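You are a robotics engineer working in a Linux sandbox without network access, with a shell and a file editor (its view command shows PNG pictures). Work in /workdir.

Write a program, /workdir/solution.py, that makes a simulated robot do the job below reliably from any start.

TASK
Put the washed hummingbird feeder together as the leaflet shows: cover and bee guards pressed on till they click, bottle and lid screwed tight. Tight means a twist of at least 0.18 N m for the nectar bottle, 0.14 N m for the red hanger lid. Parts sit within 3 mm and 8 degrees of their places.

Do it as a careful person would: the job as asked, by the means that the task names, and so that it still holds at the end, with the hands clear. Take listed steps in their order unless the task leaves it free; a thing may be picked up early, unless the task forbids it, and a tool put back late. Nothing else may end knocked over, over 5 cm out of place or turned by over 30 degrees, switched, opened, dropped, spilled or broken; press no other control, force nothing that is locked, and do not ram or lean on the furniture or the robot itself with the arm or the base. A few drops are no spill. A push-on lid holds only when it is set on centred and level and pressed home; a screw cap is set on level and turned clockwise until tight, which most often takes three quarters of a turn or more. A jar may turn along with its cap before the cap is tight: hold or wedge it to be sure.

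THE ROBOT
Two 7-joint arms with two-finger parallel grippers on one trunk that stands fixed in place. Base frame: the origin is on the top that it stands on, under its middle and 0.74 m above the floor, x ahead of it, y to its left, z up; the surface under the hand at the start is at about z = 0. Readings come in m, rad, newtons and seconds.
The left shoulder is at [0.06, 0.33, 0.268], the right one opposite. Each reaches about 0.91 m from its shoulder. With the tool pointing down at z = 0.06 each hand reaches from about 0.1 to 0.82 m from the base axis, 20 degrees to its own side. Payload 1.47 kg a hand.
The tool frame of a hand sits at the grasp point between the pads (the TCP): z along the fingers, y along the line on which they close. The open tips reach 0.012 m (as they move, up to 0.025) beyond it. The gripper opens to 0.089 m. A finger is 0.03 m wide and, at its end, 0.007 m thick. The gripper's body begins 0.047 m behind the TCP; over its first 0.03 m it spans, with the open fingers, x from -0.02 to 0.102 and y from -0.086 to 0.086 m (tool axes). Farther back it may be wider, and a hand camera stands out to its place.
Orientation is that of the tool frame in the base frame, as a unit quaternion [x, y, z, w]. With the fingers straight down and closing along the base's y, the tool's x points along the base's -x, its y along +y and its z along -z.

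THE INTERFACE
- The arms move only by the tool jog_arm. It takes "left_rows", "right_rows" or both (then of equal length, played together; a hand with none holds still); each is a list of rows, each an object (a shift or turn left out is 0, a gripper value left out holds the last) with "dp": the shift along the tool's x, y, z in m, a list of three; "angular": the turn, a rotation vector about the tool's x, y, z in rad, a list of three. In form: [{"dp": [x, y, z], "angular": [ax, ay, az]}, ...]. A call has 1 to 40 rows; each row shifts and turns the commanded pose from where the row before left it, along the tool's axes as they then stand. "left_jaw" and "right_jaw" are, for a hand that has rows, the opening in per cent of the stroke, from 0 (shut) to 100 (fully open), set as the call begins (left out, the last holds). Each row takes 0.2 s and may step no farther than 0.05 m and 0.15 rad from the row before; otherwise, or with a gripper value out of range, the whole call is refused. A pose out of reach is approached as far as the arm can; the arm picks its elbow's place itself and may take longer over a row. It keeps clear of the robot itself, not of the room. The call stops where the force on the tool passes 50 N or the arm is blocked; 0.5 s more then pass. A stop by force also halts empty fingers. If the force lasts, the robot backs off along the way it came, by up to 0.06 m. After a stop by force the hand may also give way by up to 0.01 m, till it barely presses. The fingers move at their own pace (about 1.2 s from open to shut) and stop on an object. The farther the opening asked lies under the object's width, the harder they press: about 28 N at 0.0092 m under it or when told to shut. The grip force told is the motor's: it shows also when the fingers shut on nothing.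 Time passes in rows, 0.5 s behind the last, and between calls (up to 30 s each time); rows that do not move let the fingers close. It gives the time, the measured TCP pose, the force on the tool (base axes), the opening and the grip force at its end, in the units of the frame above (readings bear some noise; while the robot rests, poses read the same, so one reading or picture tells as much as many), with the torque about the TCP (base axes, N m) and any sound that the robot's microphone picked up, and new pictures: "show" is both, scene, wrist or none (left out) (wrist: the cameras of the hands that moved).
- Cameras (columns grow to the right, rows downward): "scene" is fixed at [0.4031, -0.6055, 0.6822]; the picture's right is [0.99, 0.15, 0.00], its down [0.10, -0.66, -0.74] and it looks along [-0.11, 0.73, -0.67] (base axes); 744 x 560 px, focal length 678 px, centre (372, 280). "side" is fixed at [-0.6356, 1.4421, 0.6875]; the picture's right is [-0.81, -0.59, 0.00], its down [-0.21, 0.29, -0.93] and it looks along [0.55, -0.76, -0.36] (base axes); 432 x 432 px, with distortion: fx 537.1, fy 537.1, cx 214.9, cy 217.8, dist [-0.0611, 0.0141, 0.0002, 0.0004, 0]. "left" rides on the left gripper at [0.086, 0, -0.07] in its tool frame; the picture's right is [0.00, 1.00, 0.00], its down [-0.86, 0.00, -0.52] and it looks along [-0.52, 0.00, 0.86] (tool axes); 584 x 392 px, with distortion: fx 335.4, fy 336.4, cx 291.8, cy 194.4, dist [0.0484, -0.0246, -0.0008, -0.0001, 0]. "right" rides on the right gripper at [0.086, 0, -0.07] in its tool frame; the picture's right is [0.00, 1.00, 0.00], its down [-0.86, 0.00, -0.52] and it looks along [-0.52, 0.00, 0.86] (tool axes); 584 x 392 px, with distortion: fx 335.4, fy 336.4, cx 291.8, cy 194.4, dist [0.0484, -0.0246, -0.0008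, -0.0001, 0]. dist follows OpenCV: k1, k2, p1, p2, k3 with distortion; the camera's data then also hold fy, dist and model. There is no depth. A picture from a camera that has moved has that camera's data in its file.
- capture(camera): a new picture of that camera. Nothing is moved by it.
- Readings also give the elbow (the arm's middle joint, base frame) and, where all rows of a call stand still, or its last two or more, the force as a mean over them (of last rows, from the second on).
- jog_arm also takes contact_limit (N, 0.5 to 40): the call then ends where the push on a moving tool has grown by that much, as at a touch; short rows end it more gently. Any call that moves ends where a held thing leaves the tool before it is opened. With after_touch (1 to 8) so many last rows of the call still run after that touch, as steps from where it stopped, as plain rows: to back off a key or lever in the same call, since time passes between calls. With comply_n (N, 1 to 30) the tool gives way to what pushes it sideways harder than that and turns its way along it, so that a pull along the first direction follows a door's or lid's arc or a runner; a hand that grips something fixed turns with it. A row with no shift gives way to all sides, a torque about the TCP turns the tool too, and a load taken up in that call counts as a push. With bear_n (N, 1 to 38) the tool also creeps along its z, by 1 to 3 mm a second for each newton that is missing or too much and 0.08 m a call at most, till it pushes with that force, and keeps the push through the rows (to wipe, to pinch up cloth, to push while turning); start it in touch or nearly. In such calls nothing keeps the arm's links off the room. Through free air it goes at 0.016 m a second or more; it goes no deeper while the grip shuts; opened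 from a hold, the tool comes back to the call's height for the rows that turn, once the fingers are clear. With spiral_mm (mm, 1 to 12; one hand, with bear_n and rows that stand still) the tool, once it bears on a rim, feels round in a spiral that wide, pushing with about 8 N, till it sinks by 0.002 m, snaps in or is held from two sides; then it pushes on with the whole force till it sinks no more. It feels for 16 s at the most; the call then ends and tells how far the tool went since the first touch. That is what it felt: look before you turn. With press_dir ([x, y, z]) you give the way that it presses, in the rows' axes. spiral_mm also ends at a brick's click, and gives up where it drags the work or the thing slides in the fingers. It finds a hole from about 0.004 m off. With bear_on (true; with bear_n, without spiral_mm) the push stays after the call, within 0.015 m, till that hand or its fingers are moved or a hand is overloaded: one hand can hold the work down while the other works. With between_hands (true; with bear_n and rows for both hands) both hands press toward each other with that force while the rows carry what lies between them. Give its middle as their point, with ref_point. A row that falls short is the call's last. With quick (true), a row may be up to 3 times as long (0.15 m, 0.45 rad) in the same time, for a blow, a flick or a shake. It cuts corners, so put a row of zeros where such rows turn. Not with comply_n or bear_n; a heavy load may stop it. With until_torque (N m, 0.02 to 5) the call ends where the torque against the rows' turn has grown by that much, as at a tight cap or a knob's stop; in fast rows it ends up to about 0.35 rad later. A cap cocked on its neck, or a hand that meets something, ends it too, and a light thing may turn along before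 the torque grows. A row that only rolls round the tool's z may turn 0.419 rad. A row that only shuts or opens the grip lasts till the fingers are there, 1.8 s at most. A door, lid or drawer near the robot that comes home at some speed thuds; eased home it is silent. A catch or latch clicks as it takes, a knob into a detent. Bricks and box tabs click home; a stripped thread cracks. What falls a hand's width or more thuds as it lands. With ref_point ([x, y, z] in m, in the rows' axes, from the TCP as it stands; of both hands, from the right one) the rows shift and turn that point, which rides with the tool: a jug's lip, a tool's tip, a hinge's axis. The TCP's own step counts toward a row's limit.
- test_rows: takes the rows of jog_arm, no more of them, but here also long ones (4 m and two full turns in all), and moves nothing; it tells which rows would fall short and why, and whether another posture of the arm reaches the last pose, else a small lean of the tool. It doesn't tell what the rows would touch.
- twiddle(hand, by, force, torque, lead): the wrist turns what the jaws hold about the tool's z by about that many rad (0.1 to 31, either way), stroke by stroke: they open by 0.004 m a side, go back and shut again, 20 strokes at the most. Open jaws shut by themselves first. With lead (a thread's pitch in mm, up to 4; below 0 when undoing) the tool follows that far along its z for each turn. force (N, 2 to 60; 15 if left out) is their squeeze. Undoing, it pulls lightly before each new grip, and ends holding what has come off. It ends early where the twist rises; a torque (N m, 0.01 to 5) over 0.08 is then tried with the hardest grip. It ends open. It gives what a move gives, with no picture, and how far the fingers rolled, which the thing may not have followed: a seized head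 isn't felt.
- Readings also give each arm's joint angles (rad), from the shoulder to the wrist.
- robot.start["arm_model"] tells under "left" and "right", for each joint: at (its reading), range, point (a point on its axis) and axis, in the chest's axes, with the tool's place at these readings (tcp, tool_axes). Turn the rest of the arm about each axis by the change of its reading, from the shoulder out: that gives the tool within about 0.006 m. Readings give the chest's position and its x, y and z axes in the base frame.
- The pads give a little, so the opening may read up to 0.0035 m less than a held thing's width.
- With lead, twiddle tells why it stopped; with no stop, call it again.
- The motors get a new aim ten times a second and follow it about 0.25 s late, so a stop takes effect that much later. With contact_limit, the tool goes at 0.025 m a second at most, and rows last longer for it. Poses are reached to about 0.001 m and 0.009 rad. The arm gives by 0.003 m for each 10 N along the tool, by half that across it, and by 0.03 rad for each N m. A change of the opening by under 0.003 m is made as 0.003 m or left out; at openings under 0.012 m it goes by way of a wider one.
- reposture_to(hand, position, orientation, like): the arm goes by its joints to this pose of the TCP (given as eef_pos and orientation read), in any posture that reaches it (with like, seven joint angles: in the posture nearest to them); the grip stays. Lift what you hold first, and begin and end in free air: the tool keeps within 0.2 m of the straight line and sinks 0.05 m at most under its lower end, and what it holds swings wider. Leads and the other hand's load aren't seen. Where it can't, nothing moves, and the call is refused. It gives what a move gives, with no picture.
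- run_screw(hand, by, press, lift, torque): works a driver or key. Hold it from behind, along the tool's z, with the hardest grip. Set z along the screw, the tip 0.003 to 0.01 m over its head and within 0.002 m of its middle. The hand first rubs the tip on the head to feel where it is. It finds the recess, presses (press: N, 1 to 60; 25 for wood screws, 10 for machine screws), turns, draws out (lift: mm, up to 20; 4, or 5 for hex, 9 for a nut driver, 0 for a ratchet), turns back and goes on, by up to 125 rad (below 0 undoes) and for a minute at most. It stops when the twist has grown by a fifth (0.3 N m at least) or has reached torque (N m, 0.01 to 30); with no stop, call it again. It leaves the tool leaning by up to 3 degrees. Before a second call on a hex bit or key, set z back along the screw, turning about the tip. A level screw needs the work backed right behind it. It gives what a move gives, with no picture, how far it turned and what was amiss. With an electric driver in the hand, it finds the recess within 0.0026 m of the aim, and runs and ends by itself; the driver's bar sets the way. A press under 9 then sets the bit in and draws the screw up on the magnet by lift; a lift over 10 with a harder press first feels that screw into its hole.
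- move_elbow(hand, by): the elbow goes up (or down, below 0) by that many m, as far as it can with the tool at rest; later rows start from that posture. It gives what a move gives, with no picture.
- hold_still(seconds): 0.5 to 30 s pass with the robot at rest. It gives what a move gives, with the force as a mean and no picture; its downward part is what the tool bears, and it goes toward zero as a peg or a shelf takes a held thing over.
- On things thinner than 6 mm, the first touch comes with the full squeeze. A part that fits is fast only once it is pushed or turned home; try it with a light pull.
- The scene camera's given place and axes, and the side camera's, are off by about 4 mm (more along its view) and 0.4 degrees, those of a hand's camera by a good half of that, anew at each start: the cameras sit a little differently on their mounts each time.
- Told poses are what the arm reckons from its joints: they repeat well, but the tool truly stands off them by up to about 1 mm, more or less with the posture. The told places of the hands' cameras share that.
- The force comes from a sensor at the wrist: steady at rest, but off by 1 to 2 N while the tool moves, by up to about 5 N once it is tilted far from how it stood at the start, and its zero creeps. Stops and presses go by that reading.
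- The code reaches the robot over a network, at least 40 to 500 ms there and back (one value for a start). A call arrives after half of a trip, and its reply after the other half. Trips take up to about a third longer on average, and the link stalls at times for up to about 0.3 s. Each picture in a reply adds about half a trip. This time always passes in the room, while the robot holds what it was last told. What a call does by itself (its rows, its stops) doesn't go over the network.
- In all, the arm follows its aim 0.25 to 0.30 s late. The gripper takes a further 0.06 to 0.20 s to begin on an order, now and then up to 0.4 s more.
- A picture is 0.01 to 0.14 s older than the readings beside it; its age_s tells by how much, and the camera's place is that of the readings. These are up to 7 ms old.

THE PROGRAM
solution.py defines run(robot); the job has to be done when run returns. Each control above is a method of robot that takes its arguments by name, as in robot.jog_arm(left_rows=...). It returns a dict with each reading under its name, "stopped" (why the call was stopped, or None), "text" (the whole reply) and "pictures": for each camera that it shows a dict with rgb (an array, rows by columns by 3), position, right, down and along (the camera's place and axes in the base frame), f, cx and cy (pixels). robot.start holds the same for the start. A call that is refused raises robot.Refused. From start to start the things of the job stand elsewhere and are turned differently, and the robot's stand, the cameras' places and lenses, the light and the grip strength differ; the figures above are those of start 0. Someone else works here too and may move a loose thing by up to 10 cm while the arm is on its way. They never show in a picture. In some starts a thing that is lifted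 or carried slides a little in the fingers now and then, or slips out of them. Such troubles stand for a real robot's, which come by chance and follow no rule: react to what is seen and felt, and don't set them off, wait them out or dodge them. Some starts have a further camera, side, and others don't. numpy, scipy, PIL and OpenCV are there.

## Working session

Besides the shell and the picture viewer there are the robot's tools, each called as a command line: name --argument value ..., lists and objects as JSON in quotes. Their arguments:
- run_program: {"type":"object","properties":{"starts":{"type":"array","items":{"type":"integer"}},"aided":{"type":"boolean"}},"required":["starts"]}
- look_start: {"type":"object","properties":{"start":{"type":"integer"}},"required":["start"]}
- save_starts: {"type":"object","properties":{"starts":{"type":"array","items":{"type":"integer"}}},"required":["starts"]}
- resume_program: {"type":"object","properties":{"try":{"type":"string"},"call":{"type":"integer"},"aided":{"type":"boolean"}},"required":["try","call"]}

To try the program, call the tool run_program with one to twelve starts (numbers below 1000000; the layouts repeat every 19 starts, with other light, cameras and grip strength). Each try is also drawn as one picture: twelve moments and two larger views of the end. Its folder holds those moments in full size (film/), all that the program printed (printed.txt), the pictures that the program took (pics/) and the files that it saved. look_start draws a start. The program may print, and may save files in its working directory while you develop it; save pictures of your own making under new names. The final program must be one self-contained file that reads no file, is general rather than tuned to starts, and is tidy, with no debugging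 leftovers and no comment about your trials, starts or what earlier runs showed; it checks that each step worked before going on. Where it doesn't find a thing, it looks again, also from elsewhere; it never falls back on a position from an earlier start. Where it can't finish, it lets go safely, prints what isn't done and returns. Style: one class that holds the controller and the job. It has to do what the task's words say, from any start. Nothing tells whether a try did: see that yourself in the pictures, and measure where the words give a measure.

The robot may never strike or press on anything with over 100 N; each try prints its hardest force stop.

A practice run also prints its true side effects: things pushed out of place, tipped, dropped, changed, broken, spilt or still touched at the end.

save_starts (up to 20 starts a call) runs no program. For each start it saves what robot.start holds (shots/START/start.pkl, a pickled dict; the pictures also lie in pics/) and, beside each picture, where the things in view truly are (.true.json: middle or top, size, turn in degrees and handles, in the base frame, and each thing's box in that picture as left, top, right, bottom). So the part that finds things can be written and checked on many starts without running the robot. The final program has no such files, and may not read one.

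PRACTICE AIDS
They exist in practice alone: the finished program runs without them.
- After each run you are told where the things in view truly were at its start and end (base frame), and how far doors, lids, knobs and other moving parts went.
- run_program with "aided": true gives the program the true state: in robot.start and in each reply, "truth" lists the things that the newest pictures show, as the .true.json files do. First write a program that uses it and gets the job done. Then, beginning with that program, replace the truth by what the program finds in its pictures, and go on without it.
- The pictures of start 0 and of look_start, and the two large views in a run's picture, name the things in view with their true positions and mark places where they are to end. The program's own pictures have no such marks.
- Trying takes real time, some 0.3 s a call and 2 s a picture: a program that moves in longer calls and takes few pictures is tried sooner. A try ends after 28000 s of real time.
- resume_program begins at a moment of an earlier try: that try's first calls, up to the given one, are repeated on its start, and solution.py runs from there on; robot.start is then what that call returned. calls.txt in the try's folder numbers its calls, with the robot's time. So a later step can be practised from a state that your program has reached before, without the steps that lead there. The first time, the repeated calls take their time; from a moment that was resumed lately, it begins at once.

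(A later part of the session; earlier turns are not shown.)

```bash
cd /workdir && cat src/30_see* src/40_find*
```

```text
    # ----------------------------------------------------------------- cameras

    def view(self, picture, hand=None):
        """A picture with its camera's pose, and a mask of what the own fingers hide."""
        axes = np.array([picture["right"], picture["down"], picture["along"]], float).T
        view = SimpleNamespace(
            rgb=np.asarray(picture["rgb"], np.float32), hand=hand,
            camera=(np.array(picture["position"], float), Rotation.from_matrix(axes).as_matrix()),
            focal=np.array([picture["f"], picture.get("fy", picture["f"])]),
            centre=np.array([picture["cx"], picture["cy"]]),
            lens=np.array(picture.get("dist", np.zeros(5)), float))
        view.hidden = np.zeros(view.rgb.shape[:2], np.uint8)
        if hand:
            view.tool = self.tool(hand)[0], view.camera[1] @ MOUNT[1].T
            view.gap = self.gap(hand)
            view.camera = chained(view.tool, self.mounts[hand])
            for side in (1, -1):
                pad = np.array([0, view.gap / 2, tip_depth(view.gap)])
                for box in (grid((-0.016, 0.016), (0, 0.009), (0, -0.06)),
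                            grid((-0.016, 0.016), (0, 0.016), (-0.015, -0.06)),
                            np.r_[grid((-0.02, 0.02), (0, 0.02), (-0.03,)), grid((-0.02, 0.02), (0, 0.05), (-0.06,))]):
                    self.hide(view, placed(view.tool, (box + pad) * [1, side, 1]))
        return view

    def hide(self, view, points):
        """Mask the part of a picture that a convex solid covers."""
        pixels = self.project(view, points)
        pixels = pixels[np.isfinite(pixels).all(axis=1)]
        if len(pixels) > 2:
            corners = cv2.convexHull(np.round(pixels).astype(np.int32))
            cv2.fillConvexPoly(view.hidden, corners, 1)
            cv2.polylines(view.hidden, [corners], True, 1, 5)

    @staticmethod
    def project(view, points):
        """The pixels of points; not a number for points behind the camera."""
        x, y, z = np.moveaxis((np.asarray(points) - view.camera[0]) @ view.camera[1], -1, 0)
        z = np.where(z > 0.01, z, np.nan)
        x, y = x / z, y / z
        square = np.minimum(x * x + y * y, 1.5)
        k1, k2, p1, p2, k3 = view.lens
        stretch = 1 + square * (k1 + square * (k2 + square * k3))
        return view.centre + view.focal * np.stack([
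            x * stretch + 2 * p1 * x * y + p2 * (square + 2 * x * x),
            y * stretch + 2 * p2 * x * y + p1 * (square + 2 * y * y)], axis=-1)

    @staticmethod
    def unproject(view, pixels, height):
        """Where the rays through pixels meet the level plane at this height."""
        matrix = np.r_[np.c_[np.diag(view.focal), view.centre], [UP]]
        flat = cv2.undistortPoints(np.array(pixels, float).reshape(-1, 1, 2), matrix, view.lens)[:, 0]
        rays = np.c_[flat, np.ones(len(flat))] @ view.camera[1].T
        return view.camera[0] + rays * ((height - view.camera[0][2]) / rays[:, 2])[:, None]

    @staticmethod
    def sample(image, pixels):
        pixels = np.nan_to_num(pixels, nan=-9.0)
        return map_coordinates(image, [pixels[..., 1], pixels[..., 0]], order=1, mode="nearest")

    def shows(self, view, pixels):
        """Which pixels lie in the picture and are not masked."""
        pixels = np.nan_to_num(pixels, nan=-9.0)
        inside = ((pixels > 3) & (pixels < np.array(view.hidden.shape[::-1]) - 4)).all(axis=-1)
        return inside & (self.sample(view.hidden, pixels) == 0)

    # ---------------------------------------------------------------- outlines

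    def contour(self, view, points):
        """Points along the outline of a convex solid, their outward normals in the
        picture, and a function that tells how far outside it any pixels lie."""
        pixels = self.project(view, points)
        if not np.isfinite(pixels).all():
            return np.zeros((0, 3)), np.zeros((0, 2)), lambda others: np.full(len(others), np.inf)
        first = cv2.convexHull(pixels.astype(np.float32), returnPoints=False)[:, 0]
        second = np.roll(first, -1)
        sides = pixels[second] - pixels[first]
        lengths = np.linalg.norm(sides, axis=1) + 1e-9
        normals = sides[:, ::-1] * [1, -1] / lengths[:, None]
        normals *= np.sign(np.sum(normals * (pixels[first] - pixels.mean(axis=0)), axis=1))[:, None]
        ends = np.cumsum(lengths)
        along = np.linspace(0, ends[-1], int(np.clip(ends[-1] / 3, 20, 160)), endpoint=False)
        side = np.searchsorted(ends, along)
        share = ((ends[side] - along) / lengths[side])[:, None]
        offsets = np.sum(normals * pixels[first], axis=1)
        return (points[first[side]] * share + points[second[side]] * (1 - share), normals[side],
                lambda others: (others @ normals.T - offsets).max(axis=1))

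    def outline(self, view, kind, pose):
        """The points where a part borders on its ground, and normals that leave the part."""
        looks, found = LOOKS[kind], []
        for name, sign in (("solids", 1), ("holes", -1)):
            contours = [self.contour(view, placed(pose, points)) for points in looks.get(name, ())]
            for own in contours:
                pixels = self.project(view, own[0])
                bare = np.ones(len(pixels), bool)
                for other in contours:
                    if other is not own:
                        bare &= sign * other[2](pixels) > -0.1
                found.append((own[0][bare], sign * own[1][bare]))
        for points, sign in looks.get("rims", ()):
            own = self.contour(view, placed(pose, points))
            found.append((own[0], sign * own[1]))
        points, normals = (np.vstack(column) for column in zip(*found))
        return points, normals

    def edges(self, image, pixels, normals, reach):
        """How far along each normal the image falls most steeply, and how steeply."""
        steps = np.arange(-reach - 1.5, reach + 1.6, 0.5)
        line = pixels[:, None] + steps[:, None] * normals[:, None]
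        across = normals[:, None, ::-1] * [0.8, -0.8]
        profile = sum(self.sample(image, line + k * across) for k in (-1, 0, 1)) / 3
        fall = np.maximum(profile[:, :-3] + profile[:, 1:-2] - profile[:, 2:-1] - profile[:, 3:], 0) / 2
        steps = steps[1:-2] + 0.25
        best = np.argmax((fall * np.exp(-0.5 * (steps / reach) ** 2))[:, 1:-1], axis=1) + 1
        before, peak, after = (fall[np.arange(len(pixels)), best + k] for k in (-1, 0, 1))
        between = np.clip(0.5 * (before - after) / np.minimum(before - 2 * peak + after, -1e-6), -1, 1)
        return steps[best] + 0.5 * between, peak

    def match(self, view, image, outline, pose, spread, reach, contrast=6.0, grain=1.0):
        """Shift and turn a pose till its outline lies on the edges of the image.

        spread tells how far it may be off along and about the base axes, reach how
        far the edges may lie, in grains of so many pixels. The result holds the
        pose, the share of the outline that is in sight and the share of that which
        lies on an edge.
        """
        spread, moved = np.array(spread, float), np.zeros(6)
        result = SimpleNamespace(pose=pose, seen=0.0, quality=0.0, contrast=0.0)
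        for radius in (reach, max(reach * 0.6, 2), max(reach * 0.3, 2), 2, 1.5):
            points, normals = outline(pose)
            pixels = self.project(view, points)
            shown = self.shows(view, pixels)
            if shown.sum() < 8:
                return result
            points, normals, pixels = points[shown], normals[shown], pixels[shown]
            offsets, strength = self.edges(image, pixels, grain * normals, radius)
            motions = [*np.eye(3), *(np.cross(axis, points - pose[0]) for axis in np.eye(3))]
            slopes = np.array([np.sum((self.project(view, points + 1e-4 * motion) - pixels) * normals, axis=1)
                               for motion in motions]).T * 1e4 * spread / grain
            step = np.zeros(6)
            for width in np.geomspace(radius, max(0.4, radius / 5), 6):
                weights = np.clip(strength / (2 * contrast), 0, 1) ** 2 / (1 + ((offsets - slopes @ step) / width) ** 2)
                weighted = slopes.T * weights
                step = np.linalg.solve(weighted @ slopes + 2 * np.eye(6), weighted @ offsets - 2 * moved)
            moved += step
            pose = pose[0] + (step * spread)[:3], turn((step * spread)[3:]) @ pose[1]
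        good = (np.abs(offsets - slopes @ step) < 1.0) & (strength > contrast)
        return SimpleNamespace(pose=pose, seen=shown.mean(), quality=good.mean(), contrast=np.median(strength))

    def fit(self, view, kind, pose, within=0.004, spread=None):
        """Match a part of this kind that lies within some distance of a pose."""
        if spread is None:
            spread = [0.02, 0.02, 0, 0, 0, 0.5 if kind in ("flower", "bottle") else 0]
        scale = view.focal[0] / np.linalg.norm(middle(pose, kind) - view.camera[0])
        grain = max(1.0, 0.0005 * scale)
        return self.match(view, view.rgb @ np.float32(LOOKS[kind]["colour"]), lambda at: self.outline(view, kind, at),
                          pose, spread, max(2.5, within * scale / grain), LOOKS[kind].get("contrast", 6), grain)

    def calibrate(self, view):
        """The camera's true place on its hand as the open fingers show it, and the match's quality."""
        bare = SimpleNamespace(**{**vars(view), "hidden": 0 * view.hidden, "camera": MOUNT})
        pad = np.array([0, view.gap / 2, tip_depth(view.gap)])
        sides = [(side, (np.linspace(*edge) + pad) * [1, side, 1]) for side in (1, -1) for edge in FINGER_EDGES]

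        def outline(pose):
            normals = []
            for side, points in sides:
                pixels = self.project(bare, placed(pose, np.r_[points, [(pad + [0, 0.004, -0.01]) * [1, side, 1]]]))
                normal = (pixels[-2] - pixels[0])[::-1] * [1, -1]
                normal *= np.sign(normal @ (pixels[0] - pixels[-1])) / np.linalg.norm(normal)
                normals += [normal] * len(points)
            return placed(pose, np.vstack([points for _, points in sides])), np.array(normals)

        darkness = -16 * np.sqrt(view.rgb.mean(axis=2))
        found = max((self.match(bare, darkness, outline, (shift, np.eye(3)), [0.01] * 3 + [0.008] * 3, 14)
                     for shift in grid((-0.003, 0.003), (-0.003, 0.003), (0,))), key=lambda match: match.quality)
        return chained(inverse(found.pose), MOUNT), found.quality

    def port_marks(self, view, pose, tops=PORTS):
        """Correct the cover's pose by the dark holes in its ports; None if too few show."""
        scale = view.focal[0] / np.linalg.norm(placed(pose, tops).mean(axis=0) - view.camera[0])
        red = view.rgb[..., 0]
        disc = cv2.getStructuringElement(cv2.MORPH_ELLIPSE, (int(0.004 * scale) | 1,) * 2)
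        pits = cv2.morphologyEx(red, cv2.MORPH_BLACKHAT, disc)
        smooth = cv2.GaussianBlur(pits, (0, 0), 0.0007 * scale) * (1 - view.hidden)
        trials = [(pose[0] + shift, pose[1] @ turn(angle * UP))
                  for angle in np.arange(-45, 45, 1.0) * DEGREE
                  for shift in grid((-0.001, 0, 0.001), (-0.001, 0, 0.001), (0,))]
        pixels = self.project(view, np.array([placed(trial, tops) for trial in trials]))
        pose = trials[int(np.argmax((np.sqrt(self.sample(smooth, pixels)) * self.shows(view, pixels)).sum(axis=1)))]
        size = int(0.0022 * scale) + 1
        window = np.stack(np.meshgrid(*[np.arange(-size, size + 0.1, 0.5)] * 2), axis=-1).reshape(-1, 2)
        marks = {}
        for index, top in enumerate(placed(pose, tops)):
            pixel = self.project(view, top)
            if not self.shows(view, pixel + window).all():
                continue
            depths = self.sample(smooth, pixel + window)
            if depths.max() > 18:
                pixels = pixel + window[np.argmax(depths)] + window
                weights = np.maximum(self.sample(pits, pixels) - 0.5 * depths.max(), 0) + 1e-9
                mark = self.unproject(view, weights @ pixels / weights.sum(), top[2])[0]
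                if apart(mark, top) < 0.0015:
                    marks[index] = mark
        if len(marks) < 2:
            return None
        seen, model = np.array(list(marks.values())), placed(pose, tops[list(marks)])
        arms, targets = model - model.mean(axis=0), seen - seen.mean(axis=0)
        twist = turn(np.arctan2(np.cross(arms, targets)[:, 2].sum(), np.sum(arms * targets)) * UP)
        pose = seen.mean(axis=0) + twist @ (pose[0] - model.mean(axis=0)), twist @ pose[1]
        return SimpleNamespace(pose=pose, marks=marks,
                               error=np.abs(placed(pose, tops[list(marks)]) - seen).max())

    # ---------------------------------------------------------- finding things

    def screen(self, view):
        """Mask what the robot, its loads and the leaflet hide of the table."""
        balls = [self.stand] + [self.robot_balls(hand) for hand in HANDS if hand != view.hand]
        circle = rings((1200, 0), points=10)
        for *centre, radius in np.vstack(balls):
            ray = centre - view.camera[0]
            facing = Rotation.align_vectors([ray], [UP])[0].as_matrix()
            if ray @ view.camera[1][:, 2] > 0.3 * np.linalg.norm(ray):
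                self.hide(view, placed((centre, facing), circle * max(radius, 0.01)))
        for part in filter(None, self.held.values()):
            for piece in PERCH_PIECES if part.kind == "perch" else [bulk_points(part.kind)]:
                self.hide(view, placed(self.carried(part), piece))
        if self.leaflet is not None:
            foot = grid((-1.05, 1.05), (-1.1, 1), (0,)) * LEAFLET
            top = grid((-1.05, 1.05), (0.4,), (1.04,)) * LEAFLET
            corners = placed(self.leaflet, np.r_[foot, top])
            self.hide(view, np.vstack([np.linspace(first, second, 12) for first in corners for second in corners]))
        return view

    def overhead(self, view, image, height, cell):
        """An image laid onto the map at this height, and the cells that it shows."""
        xs, ys = (np.arange(0, size, cell) + corner for corner, size in zip(MAP_CORNER, MAP_SIZE))
        points = np.stack(np.broadcast_arrays(xs[:, None], ys, height), axis=-1)
        pixels = np.nan_to_num(self.project(view, points), nan=-9.0).clip(-9, 9999).astype(np.float32)
        return (cv2.remap(image, pixels, None, cv2.INTER_LINEAR),
                cv2.remap(1 - view.hidden, pixels, None, cv2.INTER_NEAREST) > 0)

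    def find_leaflet(self, views):
        """The leaflet's pose by its red drawings on white paper, and the votes for it."""
        cell, spots = 0.008, on_sheet(RED_SPOTS + BLANK_SPOTS)
        layers = [0] * len(spots)
        for view in views:
            rgb = cv2.GaussianBlur(view.rgb, (0, 0), 1)
            logs = np.log(rgb + 8)
            span = view.focal[0] * 0.01 / max(np.linalg.norm(view.camera[0] - [0.5, 0, 0.1]), 0.4)
            red = cv2.GaussianBlur(np.clip((logs[..., 0] - logs[..., 1:].max(axis=2) - 0.2) / 0.3, 0, 1), (0, 0), span)
            blue = logs[..., 2] - np.median(logs[..., 2])
            pale = np.clip(2.5 - np.ptp(logs, axis=2) / 0.15, 0, 1) * np.clip(blue / 0.4 + 0.5, 0, 1)
            drawn = np.minimum(np.sqrt(red) * cv2.GaussianBlur(pale, (0, 0), 3 * span) / 0.35, 1)
            for index, spot in enumerate(spots):
                image, bias = (drawn, 0.3) if index < len(RED_SPOTS) else (pale * (1 - red) ** 2, 0.8)
                laid, shown = self.overhead(view, image, spot[2], cell)
                layers[index] = layers[index] + (laid - bias) * shown
        most, pose = -np.inf, None
        for yaw in np.arange(0, 360, 2) * DEGREE:
            votes = sum(np.roll(layer, np.round(-spot[:2] / cell).astype(int), (0, 1))
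                        for layer, spot in zip(layers, spots @ turn(yaw * UP).T))
            peak = np.unravel_index(np.argmax(votes), votes.shape)
            if votes[peak] > most:
                most, pose = votes[peak], (np.r_[MAP_CORNER + cell * np.array(peak), 0], turn(yaw * UP))
        return pose, most

    def refine_leaflet(self, view):
        sheet = on_sheet(list(product(np.linspace(-210, 210, 9), np.linspace(0, 300, 7))))
        found = self.match(view, view.rgb[..., 2], lambda at: self.contour(view, placed(at, sheet))[:2],
                           self.leaflet, [0.004, 0.004, 0, 0, 0, 0.04], 9, contrast=12)
        if found.quality * found.seen > 0.2:
            self.leaflet = found.pose

    def blobs(self, view):
        """Kinds and places of whatever has the colour and size of a part, with its excess of colour."""
        cell, plane = 0.0025, 0.012
        laid, shown = self.overhead(view, np.log(cv2.GaussianBlur(view.rgb, (0, 0), 0.8) + 8), plane, cell)
        shown = shown.astype(np.float32)
        radii = np.hypot(*np.mgrid[-35:36, -35:36]) * cell
        for kind, (inner, outer, height, least) in BLOBS.items():
            tint, means, sure = laid @ np.float32(LOOKS[kind]["colour"]) * shown, [], shown > 0
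            for low, high in (inner, outer):
                ring = np.float32((radii >= low) & (radii <= high))
                cover = cv2.filter2D(shown, -1, ring / ring.sum(), borderType=cv2.BORDER_CONSTANT)
                total = cv2.filter2D(tint, -1, ring / ring.sum(), borderType=cv2.BORDER_CONSTANT)
                means.append(total / np.maximum(cover, 0.1))
                sure &= cover > 0.5
            excess = (means[0] - means[1]) * sure
            peaks = np.argwhere((excess > least) & (excess == maximum_filter(excess, int(2 * outer[1] / cell))))
            spots = np.c_[MAP_CORNER + cell * peaks, np.full(len(peaks), plane)]
            spots += (spots - view.camera[0]) * (plane - height) / (view.camera[0][2] - plane)
            reach = cdist(spots[:, :2], [self.shoulder(hand)[:2] for hand in HANDS]).min(axis=1)
            strengths = excess[tuple(peaks.T)] / least * (reach < 0.95) * (self.from_leaflet(spots) > -0.02)
            for index in np.argsort(-strengths)[:COUNT[kind] + 4]:
                if strengths[index] > 0:
                    yield kind, spots[index] * [1, 1, 0], strengths[index]

    def fit_unturned(self, view, kind, spot):
        """Match a part near a spot, however it is turned."""
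        if kind == "bottle":
            poses = [lying(spot, yaw) for yaw in np.arange(0, 360, 30) * DEGREE]
        else:
            poses = [(spot, turn(yaw * DEGREE * UP)) for yaw in ((0, 24, 48) if kind == "flower" else (0,))]
        within = 0.003 + 0.1 * BULK[kind][0][0] + 0.005 * (kind == "bottle")
        rough = sorted((self.fit(view, kind, pose, within) for pose in poses), key=lambda found: -found.quality)
        return max(rough[:1] + [self.fit(view, kind, found.pose, within) for found in rough[:3]],
                   key=lambda found: found.quality)

    @staticmethod
    def credible(kind, found):
        if kind == "flower":
            return found.seen > 0.55 and found.quality > 0.7 and found.contrast > 35
        return found.seen > 0.5 and found.quality > 0.45

    @staticmethod
    def sure(part):
        return part.trust > 0.5 and part.blur < 0.008

    def loose(self, kind):
        return [part for part in self.parts if part.kind == kind and not part.fitted]

    def fitted(self, kind):
        return [part for part in self.parts if part.kind == kind and part.fitted]

    def anchor(self):
        """The part by which the feeder is known: its uppermost large one."""
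        return next((parts[0] for parts in map(self.fitted, ("cover", "perch", "basin")) if parts), None)

    def feeder(self):
        """The feeder's pose: the middle of its underside, with x toward a port."""
        anchor = self.anchor()
        return anchor.pose[0] * [1, 1, 0], anchor.pose[1]

    def relocate(self, part, pose):
        """Note where a part is; the feeder moves as one."""
        motion = chained(pose, inverse(part.pose))
        for other in self.parts:
            if part.fitted and other.fitted:
                other.pose = chained(motion, other.pose)
        part.pose = pose

    def forget(self, part):
        self.missed[part.kind] = middle(self.carried(part), part.kind)
        self.parts.remove(part)
        self.held = {hand: None if load is part else load for hand, load in self.held.items()}

    def notice(self, view):
        """Bring the list of parts up to date with a picture."""
        self.screen(view)
        anchor, sighted = self.anchor(), []
        for kind, spot, _ in self.blobs(view):
            is_feeder = anchor is not None and kind == anchor.kind
            others = sighted + ([] if is_feeder else [part for part in self.parts if part.fitted])
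            if any(apart(spot, middle(part.pose, part.kind)) < 0.8 * BULK[part.kind][0][0] + 0.005 for part in others):
                continue
            if is_feeder:
                spot += (view.camera[0] - spot) * anchor.pose[0][2] / view.camera[0][2]
            elif len(self.fitted(kind)) + sum(part.kind == kind for part in filter(None, self.held.values())) >= COUNT[kind]:
                continue
            found = self.fit_unturned(view, kind, spot)
            if self.credible(kind, found):
                sighted.append(self.enter(view, kind, found, anchor if is_feeder else None))
        for part in list(self.parts):
            if part not in sighted and part not in self.held.values() and not part.fitted:
                found = self.fit(view, part.kind, part.pose, part.blur + self.blur(view, part.pose))
                if found.seen > 0.9 and found.quality < 0.3 and self.blur(view, part.pose) < 1.5 * part.blur + 0.006:
                    self.forget(part)
        return sighted

    @staticmethod
    def blur(view, pose):
        """How far off a place may be that this picture tells."""
        return 0.012 * np.linalg.norm(pose[0] - view.camera[0]) + (0 if view.hand else 0.005)

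    def enter(self, view, kind, found, part=None):
        """Enter a sighting in the list, as a known part's or a new one's."""
        blur, spot = self.blur(view, found.pose), middle(found.pose, kind)
        part = part or next((part for part in self.loose(kind) if part not in self.held.values() and apart(
            middle(part.pose, kind), spot) < 1.2 * BULK[kind][0][0] + part.blur + blur), None)
        if part is None:
            part = SimpleNamespace(number=next(self.numbers), kind=kind, pose=found.pose, fitted=False,
                                   blur=blur, trust=0.0, in_hand=None, gripped=None, tight=False)
            self.parts.append(part)
        if blur <= 1.3 * part.blur or apart(middle(part.pose, kind), spot) > blur + part.blur:
            self.relocate(part, (found.pose[0], found.pose[1] if kind in ("flower", "bottle") else part.pose[1]))
            part.blur = blur
        part.trust = max(part.trust, found.quality - 10 * blur)
        return part

    def peer(self, spot, turned=0.0):
        """A picture of a spot from a hand high over it, or None if no hand can take one."""
        options = []
        for hand, tilt, aside, distance in product(HANDS, (30, 15, 45, 0, 60), (0, 0.7, -0.7, 1.5, -1.5), (0.45, 0.33)):
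            rotation = heading(azimuth(spot - self.shoulder(hand)) + aside + turned, tilt * DEGREE)
            position = spot - distance * (rotation @ MOUNT[1])[:, 2] - rotation @ MOUNT[0]
            cost = abs(tilt - 30) / 100 + abs(aside) / 5 - distance + 2 * bool(self.held[hand])
            options.append((cost + apart(spot, self.shoulder(hand)), hand, [(position, rotation)]))
        plan = self.choose(self.plans(options, STROKE, margin=0.04))
        if plan is None:
            return None
        self.travel(plan)
        return self.open_look(plan.hand)

    def open_look(self, hand, pose=None):
        """Take a picture, with an empty hand wide open; its fingers then show how the camera sits."""
        if self.held[hand]:
            return self.look(hand, pose)
        if self.gap(hand) < STROKE - 0.003:
            self.jog(hand, gap=STROKE)
        view = self.look(hand, pose)
        self.adjust_mount(view)
        return view

    def adjust_mount(self, view):
        mount, quality = self.calibrate(view)
        known = self.calibrations[view.hand]
        known.append((quality, *mount[0], *turn_between(MOUNT[1], mount[1])))
        best = np.median([entry[1:] for entry in known if entry[0] > max(known)[0] - 0.12], axis=0)
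        self.mounts[view.hand] = best[:3], turn(best[3:]) @ MOUNT[1]
        view.camera = chained(view.tool, self.mounts[view.hand])

    def scene(self):
        return self.view(self.call("capture", camera="scene")["pictures"]["scene"])

    def search(self, done, near):
        """Look over the table, outward from a spot and twice over, till something is done."""
        for turned in (0.0, 1.2):
            spots = grid(np.arange(0, 0.95, 0.07), np.arange(-0.84, 0.85, 0.07), (0.01,))
            reach = cdist(spots[:, :2], [self.shoulder(hand)[:2] for hand in HANDS]).min(axis=1)
            spots = spots[(reach > 0.08) & (reach < 0.9) & (self.from_leaflet(spots) > 0.01)]
            while len(spots) and not done():
                first = spots[np.argmin(np.linalg.norm(spots - near, axis=1))]
                distances = np.linalg.norm(spots - first, axis=1)
                view = self.peer(spots[distances < 0.18].mean(axis=0), turned)
                unseen = distances > 0.08
                if view is not None:
                    self.refine_leaflet(view)
                    self.notice(view)
                    unseen &= ~self.shows(view, self.project(view, spots[:, None] + rings((30, 0), points=4))).all(axis=1)
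                    if not done():
                        self.notice(self.scene())
                spots = spots[unseen]
        return done()

    def survey(self):
        """Find the leaflet, then the parts."""
        pictures = self.readings["pictures"]
        views = [self.view(pictures[name], name if name in HANDS else None)
                 for name in ("side", "scene", *HANDS) if name in pictures]
        for view in views[-2:]:
            self.adjust_mount(view)
        views = [self.screen(view) for view in views]
        pose, votes = self.find_leaflet(views)
        for hand in HANDS * 3:
            if votes > 9.5:
                break
            position, rotation = self.tool(hand)
            roll = turn([0, 0, -1.3 * np.sign(self.joints(hand)[6] * self.forward(hand, self.joints(hand))[2][6] @ rotation[:, 2])])
            views.append(self.screen(self.look(hand, (np.r_[position[:2], 0.38], rotation @ roll))))
            pose, votes = self.find_leaflet(views)
        self.note_leaflet(pose)
        for view in views:
            self.refine_leaflet(view)
        for view in views["side" in pictures:]:
            self.notice(view)
        if self.search(lambda: all(sum(map(self.sure, self.loose(kind))) >= COUNT[kind] for kind in COUNT),
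                       np.mean([part.pose[0] for part in self.parts] or [self.leaflet[0]], axis=0)):
            self.parts = list(filter(self.sure, self.parts))
        self.tabletop += [part.pose[0] for part in filter(self.sure, self.parts)]
        self.tabletop += list(placed(self.leaflet, grid((-1, 1), (0,), (0,)) * LEAFLET))
```

```bash
cd /workdir && cat src/50_hold* src/90_run*
```

```text
    # ------------------------------------------------------ taking and putting

    def holder(self, part):
        return next((hand for hand in HANDS if self.held[hand] is part), None)

    def carried(self, part):
        """Where a part is now, be it in a hand or not."""
        hand = self.holder(part)
        return chained(self.tool(hand), part.in_hand) if hand else part.pose

    def builders(self, spot, spare=0.0):
        """The hands that can do all the work on a feeder at this spot, or that much off it."""
        def able(hand):
            out = azimuth(spot - self.shoulder(hand))
            return 0.26 + spare < apart(spot, self.shoulder(hand)) < 0.65 - spare and all(
                self.postures(hand, [(spot + aside * level(out) + height * UP, heading(out))])
                for aside, height in ((-0.041 - spare, 0.06), (0.041 + spare, 0.13), (spare, 0.24)))

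        return [hand for hand in HANDS if able(hand)]

    @staticmethod
    def grasps(kind, pose, direct):
        """Tool poses that grip a part, each with a cost. Direct ones serve to fit it
        to the feeder; the others lean over, to fetch it from an awkward place."""
        grip, own = GRIPS[kind], azimuth(pose[1][:, 0])
        if kind == "bottle":
            neck = azimuth(-pose[1][:, 2])
            ways = [(0, 45, 0), (0, 38, 0), (0, 52, 0)] if direct else product((0, np.pi), (0, 20, 40, -20), (0, 15, -15))
            for about, tilt, roll in ways:
                rotation = turn(roll * DEGREE * level(neck)) @ heading(neck + about, tilt * DEGREE)
                position = placed(pose, [0, 0, 0.08 if direct else 0.068]) - 0.008 * rotation[:, 2]
                yield (abs(tilt - 45 * direct) + 2 * abs(roll)) / 50, (position, rotation)
            return
        first, step = dict(cover=(own + np.pi / 4, 90), flower=(own + np.pi / 2, 36)).get(kind, (0, 15))
        aside = dict(perch=0.0577, basin=0.0545).get(kind, 0)
        for yaw, tilt, side in product(first + np.arange(0, 360, step) * DEGREE,
                                       (0,) if direct else (0, 12, 22, 33, 45, 55), (1, -1) if aside else (1,)):
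            rotation, tips = heading(yaw, tilt * DEGREE), [0, 0, tip_depth(grip.width + 0.006 * (kind == "seal"))]
            spot = pose[0] + side * aside * rotation[:, 1] + grip.tips * UP
            if tilt:
                tips[0] = -0.015
                spot -= 0.0024 / np.tan(2 * tilt * DEGREE) * level(yaw)
                spot[2] -= (grip.tips - 0.0012) * (kind in ("flower", "guard", "seal", "lid"))
            yield tilt / 50, (spot - rotation @ tips, rotation)

    def grasp_plans(self, part, hands, direct, pose=None):
        grip = GRIPS[part.kind]
        options = [(cost + abs(apart(tool[0], self.shoulder(hand)) - 0.45) + 0.5 * apart(tool[0], self.tool(hand)[0]),
                    hand, [raised(tool, grip.over), raised(tool, 0.02), tool])
                   for cost, tool in self.grasps(part.kind, pose or part.pose, direct) for hand in hands]
        return self.plans(options, grip.open, [part])

    def measure(self, view, part):
        """Measure a loose part in a near picture; tell how far it was off."""
        before = part.pose
        if part not in self.notice(view) and part not in self.parts:
            raise Setback(f"the {part.kind} is no longer where it was")
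        found = self.fit(view, part.kind, part.pose, 0.003)
        if found.quality < 0.35:
            self.forget(part)
            raise Setback(f"the {part.kind} does not show where it was")
        part.pose, part.blur = found.pose, self.blur(view, found.pose)
        if part.kind == "cover":
            marks = self.port_marks(view, part.pose)
            part.pose = marks.pose if marks else part.pose
        return apart(before[0], part.pose[0])

    def approach(self, part, hands, direct):
        """Bring a hand over a part, till a look shows that it is well placed to grip it."""
        plan = self.choose(self.grasp_plans(part, hands, direct))
        for _ in range(6):
            if plan is None:
                return None
            hand = plan.hand
            self.travel(plan)
            self.measure(self.open_look(hand, plan.poses[0]), part)
            plan = (self.choose(self.grasp_plans(part, [hand], direct))
                    or self.choose(self.grasp_plans(part, hands, direct)))
            if plan and plan.hand == hand and self.is_near(hand, plan.poses[0], 0.018, 0.4):
                return plan
        raise Setback(f"the hand does not get lined up with the {part.kind}")

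    def pick(self, part, hands, direct):
        """Take a loose part and lift it; tell whether any of these hands has a grip on it."""
        plan = self.approach(part, hands, direct)
        if plan is None:
            return False
        hand, grip, hold = plan.hand, GRIPS[part.kind], chained(inverse(part.pose), plan.poses[-1])
        self.jog(hand, plan.poses[0], gap=grip.open)
        view = self.look(hand, raised(plan.poses[-1], BULK[part.kind][-1][2] + 0.012 if part.kind != "bottle" else 0.055), step=0.015)
        found = self.fit(view, part.kind, part.pose, 0.003)
        if found.quality < 0.3 or apart(found.pose[0], part.pose[0]) > 0.004:
            raise Setback(f"the {part.kind} has moved")
        part.pose = found.pose
        tool = chained(part.pose, hold)
        self.align(hand, raised(tool, self.tool(hand)[0][2] - tool[0][2] - 0.008))
        if self.jog(hand, tool, step=0.004, still=2, contact_limit=6) and self.tool(hand)[0][2] > tool[0][2] + 0.002:
            raise Setback(f"the fingers met something on their way to the {part.kind}")
        self.jog(hand, gap=grip.shut)
        view = self.look(hand)
        if abs(self.gap(hand) - grip.width) > min(0.003, 0.5 * grip.width):
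            raise Setback(f"the fingers did not get hold of the {part.kind}")
        part.in_hand = chained(inverse(view.tool), part.pose)
        if part.kind not in ("perch", "basin"):
            part.in_hand[0][1] = 0
        found = self.fit(view, part.kind, chained(view.tool, part.in_hand), 0.002)
        if found.quality > 0.5 and part.kind != "seal":
            part.in_hand = chained(inverse(view.tool), found.pose)
        self.held[hand], part.gripped = part, view
        if not self.check_hold(self.look(hand, raised(tool, grip.over), step=0.012), part) and direct:
            raise Setback(f"the {part.kind} has slid in the fingers")
        return True

    def sighted_hold(self, view, part):
        """How a large part sits in the fingers, as a picture shows it."""
        def fit(pose):
            return self.fit(own, part.kind, pose, 0.003, spread)

        own = SimpleNamespace(**{**vars(view), "camera": chained(inverse(view.tool), view.camera)})
        spread = [0.01, 0.0005, 0.01, 0.005, 0.15, 0.005] if part.kind == "bottle" else [0.003] * 3 + [0.05] * 3
        best = fit(part.in_hand)
        for _ in range(3 * (part.kind == "bottle" or best.quality < 0.45)):
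            slides = [(shift, turn([0, angle, 0])) for shift in grid((-0.004, 0.004), (0,), (-0.004, 0.004))
                      for angle in (-0.09, 0.09)]
            best = max([best] + [fit(chained(slide, best.pose)) for slide in slides], key=lambda found: found.quality)
        return best

    def steadiness(self, view, part):
        """How well a held part's edges lie where they lay when it was gripped, less how well they do elsewhere."""
        def ridges(picture):
            slopes = np.linalg.norm(np.gradient(cv2.GaussianBlur(np.sqrt(picture.rgb), (0, 0), 1), axis=0), axis=2)
            slopes = slopes / (slopes + 0.3)
            return slopes - cv2.blur(slopes, (1, 13))

        own = SimpleNamespace(**{**vars(view), "hidden": 0 * view.hidden})
        self.hide(own, placed(self.carried(part), bulk_points(part.kind)))
        area, shifts = own.hidden > view.hidden, np.arange(-25, 26)
        before, now = ridges(part.gripped)[area], ridges(view)
        likeness = np.array([np.corrcoef(before, np.roll(now, shift, axis=0)[area])[0, 1] for shift in shifts])
        return likeness[np.abs(shifts) < 3].max() - likeness[np.abs(shifts) > 3].max()

    def check_hold(self, view, part):
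        """See how a part now sits in the fingers; tell whether that is known well enough to fit it."""
        if part.kind not in ("perch", "basin", "bottle"):
            return self.steadiness(view, part) > -0.05
        found = self.sighted_hold(view, part)
        if found.quality > 0.45:
            part.in_hand = found.pose
        return found.quality > 0.35

    def release(self, hand, gap, rise):
        """Open the fingers and rise."""
        part, self.held[hand] = self.held[hand], None
        if part:
            part.pose = chained(self.tool(hand), part.in_hand)
        self.jog(hand, gap=gap)
        self.lift(hand, rise, step=0.015)

    def free_spots(self, part, radius):
        """Spots on the table, among the things on it, that have this much room round them."""
        spots = grid(np.arange(0.1, 0.8, 0.02), np.arange(-0.6, 0.6, 0.02), (0.004,))
        spots = spots[Delaunay(np.array(self.tabletop)[:, :2]).find_simplex(spots[:, :2]) >= 0]
        stand = cdist(spots[:, :2], self.stand[self.stand[:, 2] < 0.15, :2]).min(axis=1)
        room = np.min([self.from_parts(spots, [part]), self.from_leaflet(spots) - 0.04, stand - 0.13], axis=0)
        if part.kind != "basin":
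            room = np.minimum(room, np.linalg.norm(spots - self.feeder()[0], axis=1) - 0.09)
        return spots[room > radius] * [1, 1, 0]

    def put_down(self, part, spots, suits):
        """Set a held part down on the first of these spots that it can reach and that suits."""
        hand, grip, now = self.holder(part), GRIPS[part.kind], self.carried(part)
        for spot in spots:
            options = []
            for yaw in np.arange(0, 360, 30) * DEGREE:
                pose = lying(spot, yaw) if part.kind == "bottle" else (spot, turn(yaw * UP))
                if part.kind == "bottle":
                    rolled = turn((yaw - azimuth(-now[1][:, 2])) * UP) @ now[1]
                    pose = pose[0], turn(np.cross(rolled[:, 2], pose[1][:, 2])) @ rolled
                tool = chained(pose, inverse(part.in_hand))
                options.append((0, hand, [raised(tool, grip.over), tool]))
            plan = self.choose(plan for plan in self.plans(options, grip.open, margin=0.008)
                               if suits(chained(plan.poses[-1], part.in_hand)))
            if plan:
                break
        else:
            raise Setback(f"there is no free spot for the {part.kind}")
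        self.travel(plan)
        self.check_hold(self.look(hand, plan.poses[0]), part)
        self.jog(hand, raised(plan.poses[-1], 0.02), step=0.015)
        self.lower(hand, 0.024, 3)
        self.release(hand, grip.open, grip.over)
        spot, part.blur = middle(part.pose, part.kind) * [1, 1, 0], 0.007
        part.pose = lying(spot, azimuth(-part.pose[1][:, 2])) if part.kind == "bottle" else (
            spot, turn(azimuth(part.pose[1][:, 0]) * UP))

    def set_aside(self, part):
        """Put a held part where a hand that works on the feeder can take it well."""
        def cost(spot):
            reach = min(max(abs(apart(spot, self.shoulder(hand)) - 0.46), 0.13) for hand in hands)
            return apart(spot, here) + 3 * reach + 2 * max(0.28 - spot[0], 0)

        hands, here = self.builders(self.feeder()[0]) or HANDS, middle(self.carried(part), part.kind)
        radius = 0.06 if part.kind == "bottle" else BULK[part.kind][0][0]
        spots = [spot for margin in (0.03, 0.012) for spot in sorted(self.free_spots(part, radius + margin), key=cost)[:40]]
        self.put_down(part, spots, lambda pose: self.choose(self.grasp_plans(part, hands, True, pose)))

    def find(self, kind):
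        """The likeliest loose part of a kind; it is looked for if none is known."""
        if not self.search(lambda: bool(self.loose(kind)), self.missed.get(kind, self.leaflet[0])):
            raise Setback(f"no {kind} is to be seen")
        site = self.feeder()[0] if self.anchor() else self.leaflet[0]
        return max(self.loose(kind), key=lambda part: min(part.trust, 0.6) - 0.1 * apart(part.pose[0], site))

    def fetch(self, kind):
        """Take a part of this kind so that it can be fitted, by way of a better place if need be."""
        part, hands = self.find(kind), self.builders(self.feeder()[0]) or HANDS
        if not self.pick(part, hands, True):
            if not self.pick(part, HANDS, False):
                raise Setback(f"the {kind} is out of reach")
            self.set_aside(part)
            if not self.pick(part, hands, True):
                raise Setback(f"there is no room to grip the {kind}")
        return part
def run(robot):
    FeederJob(robot).run()
```

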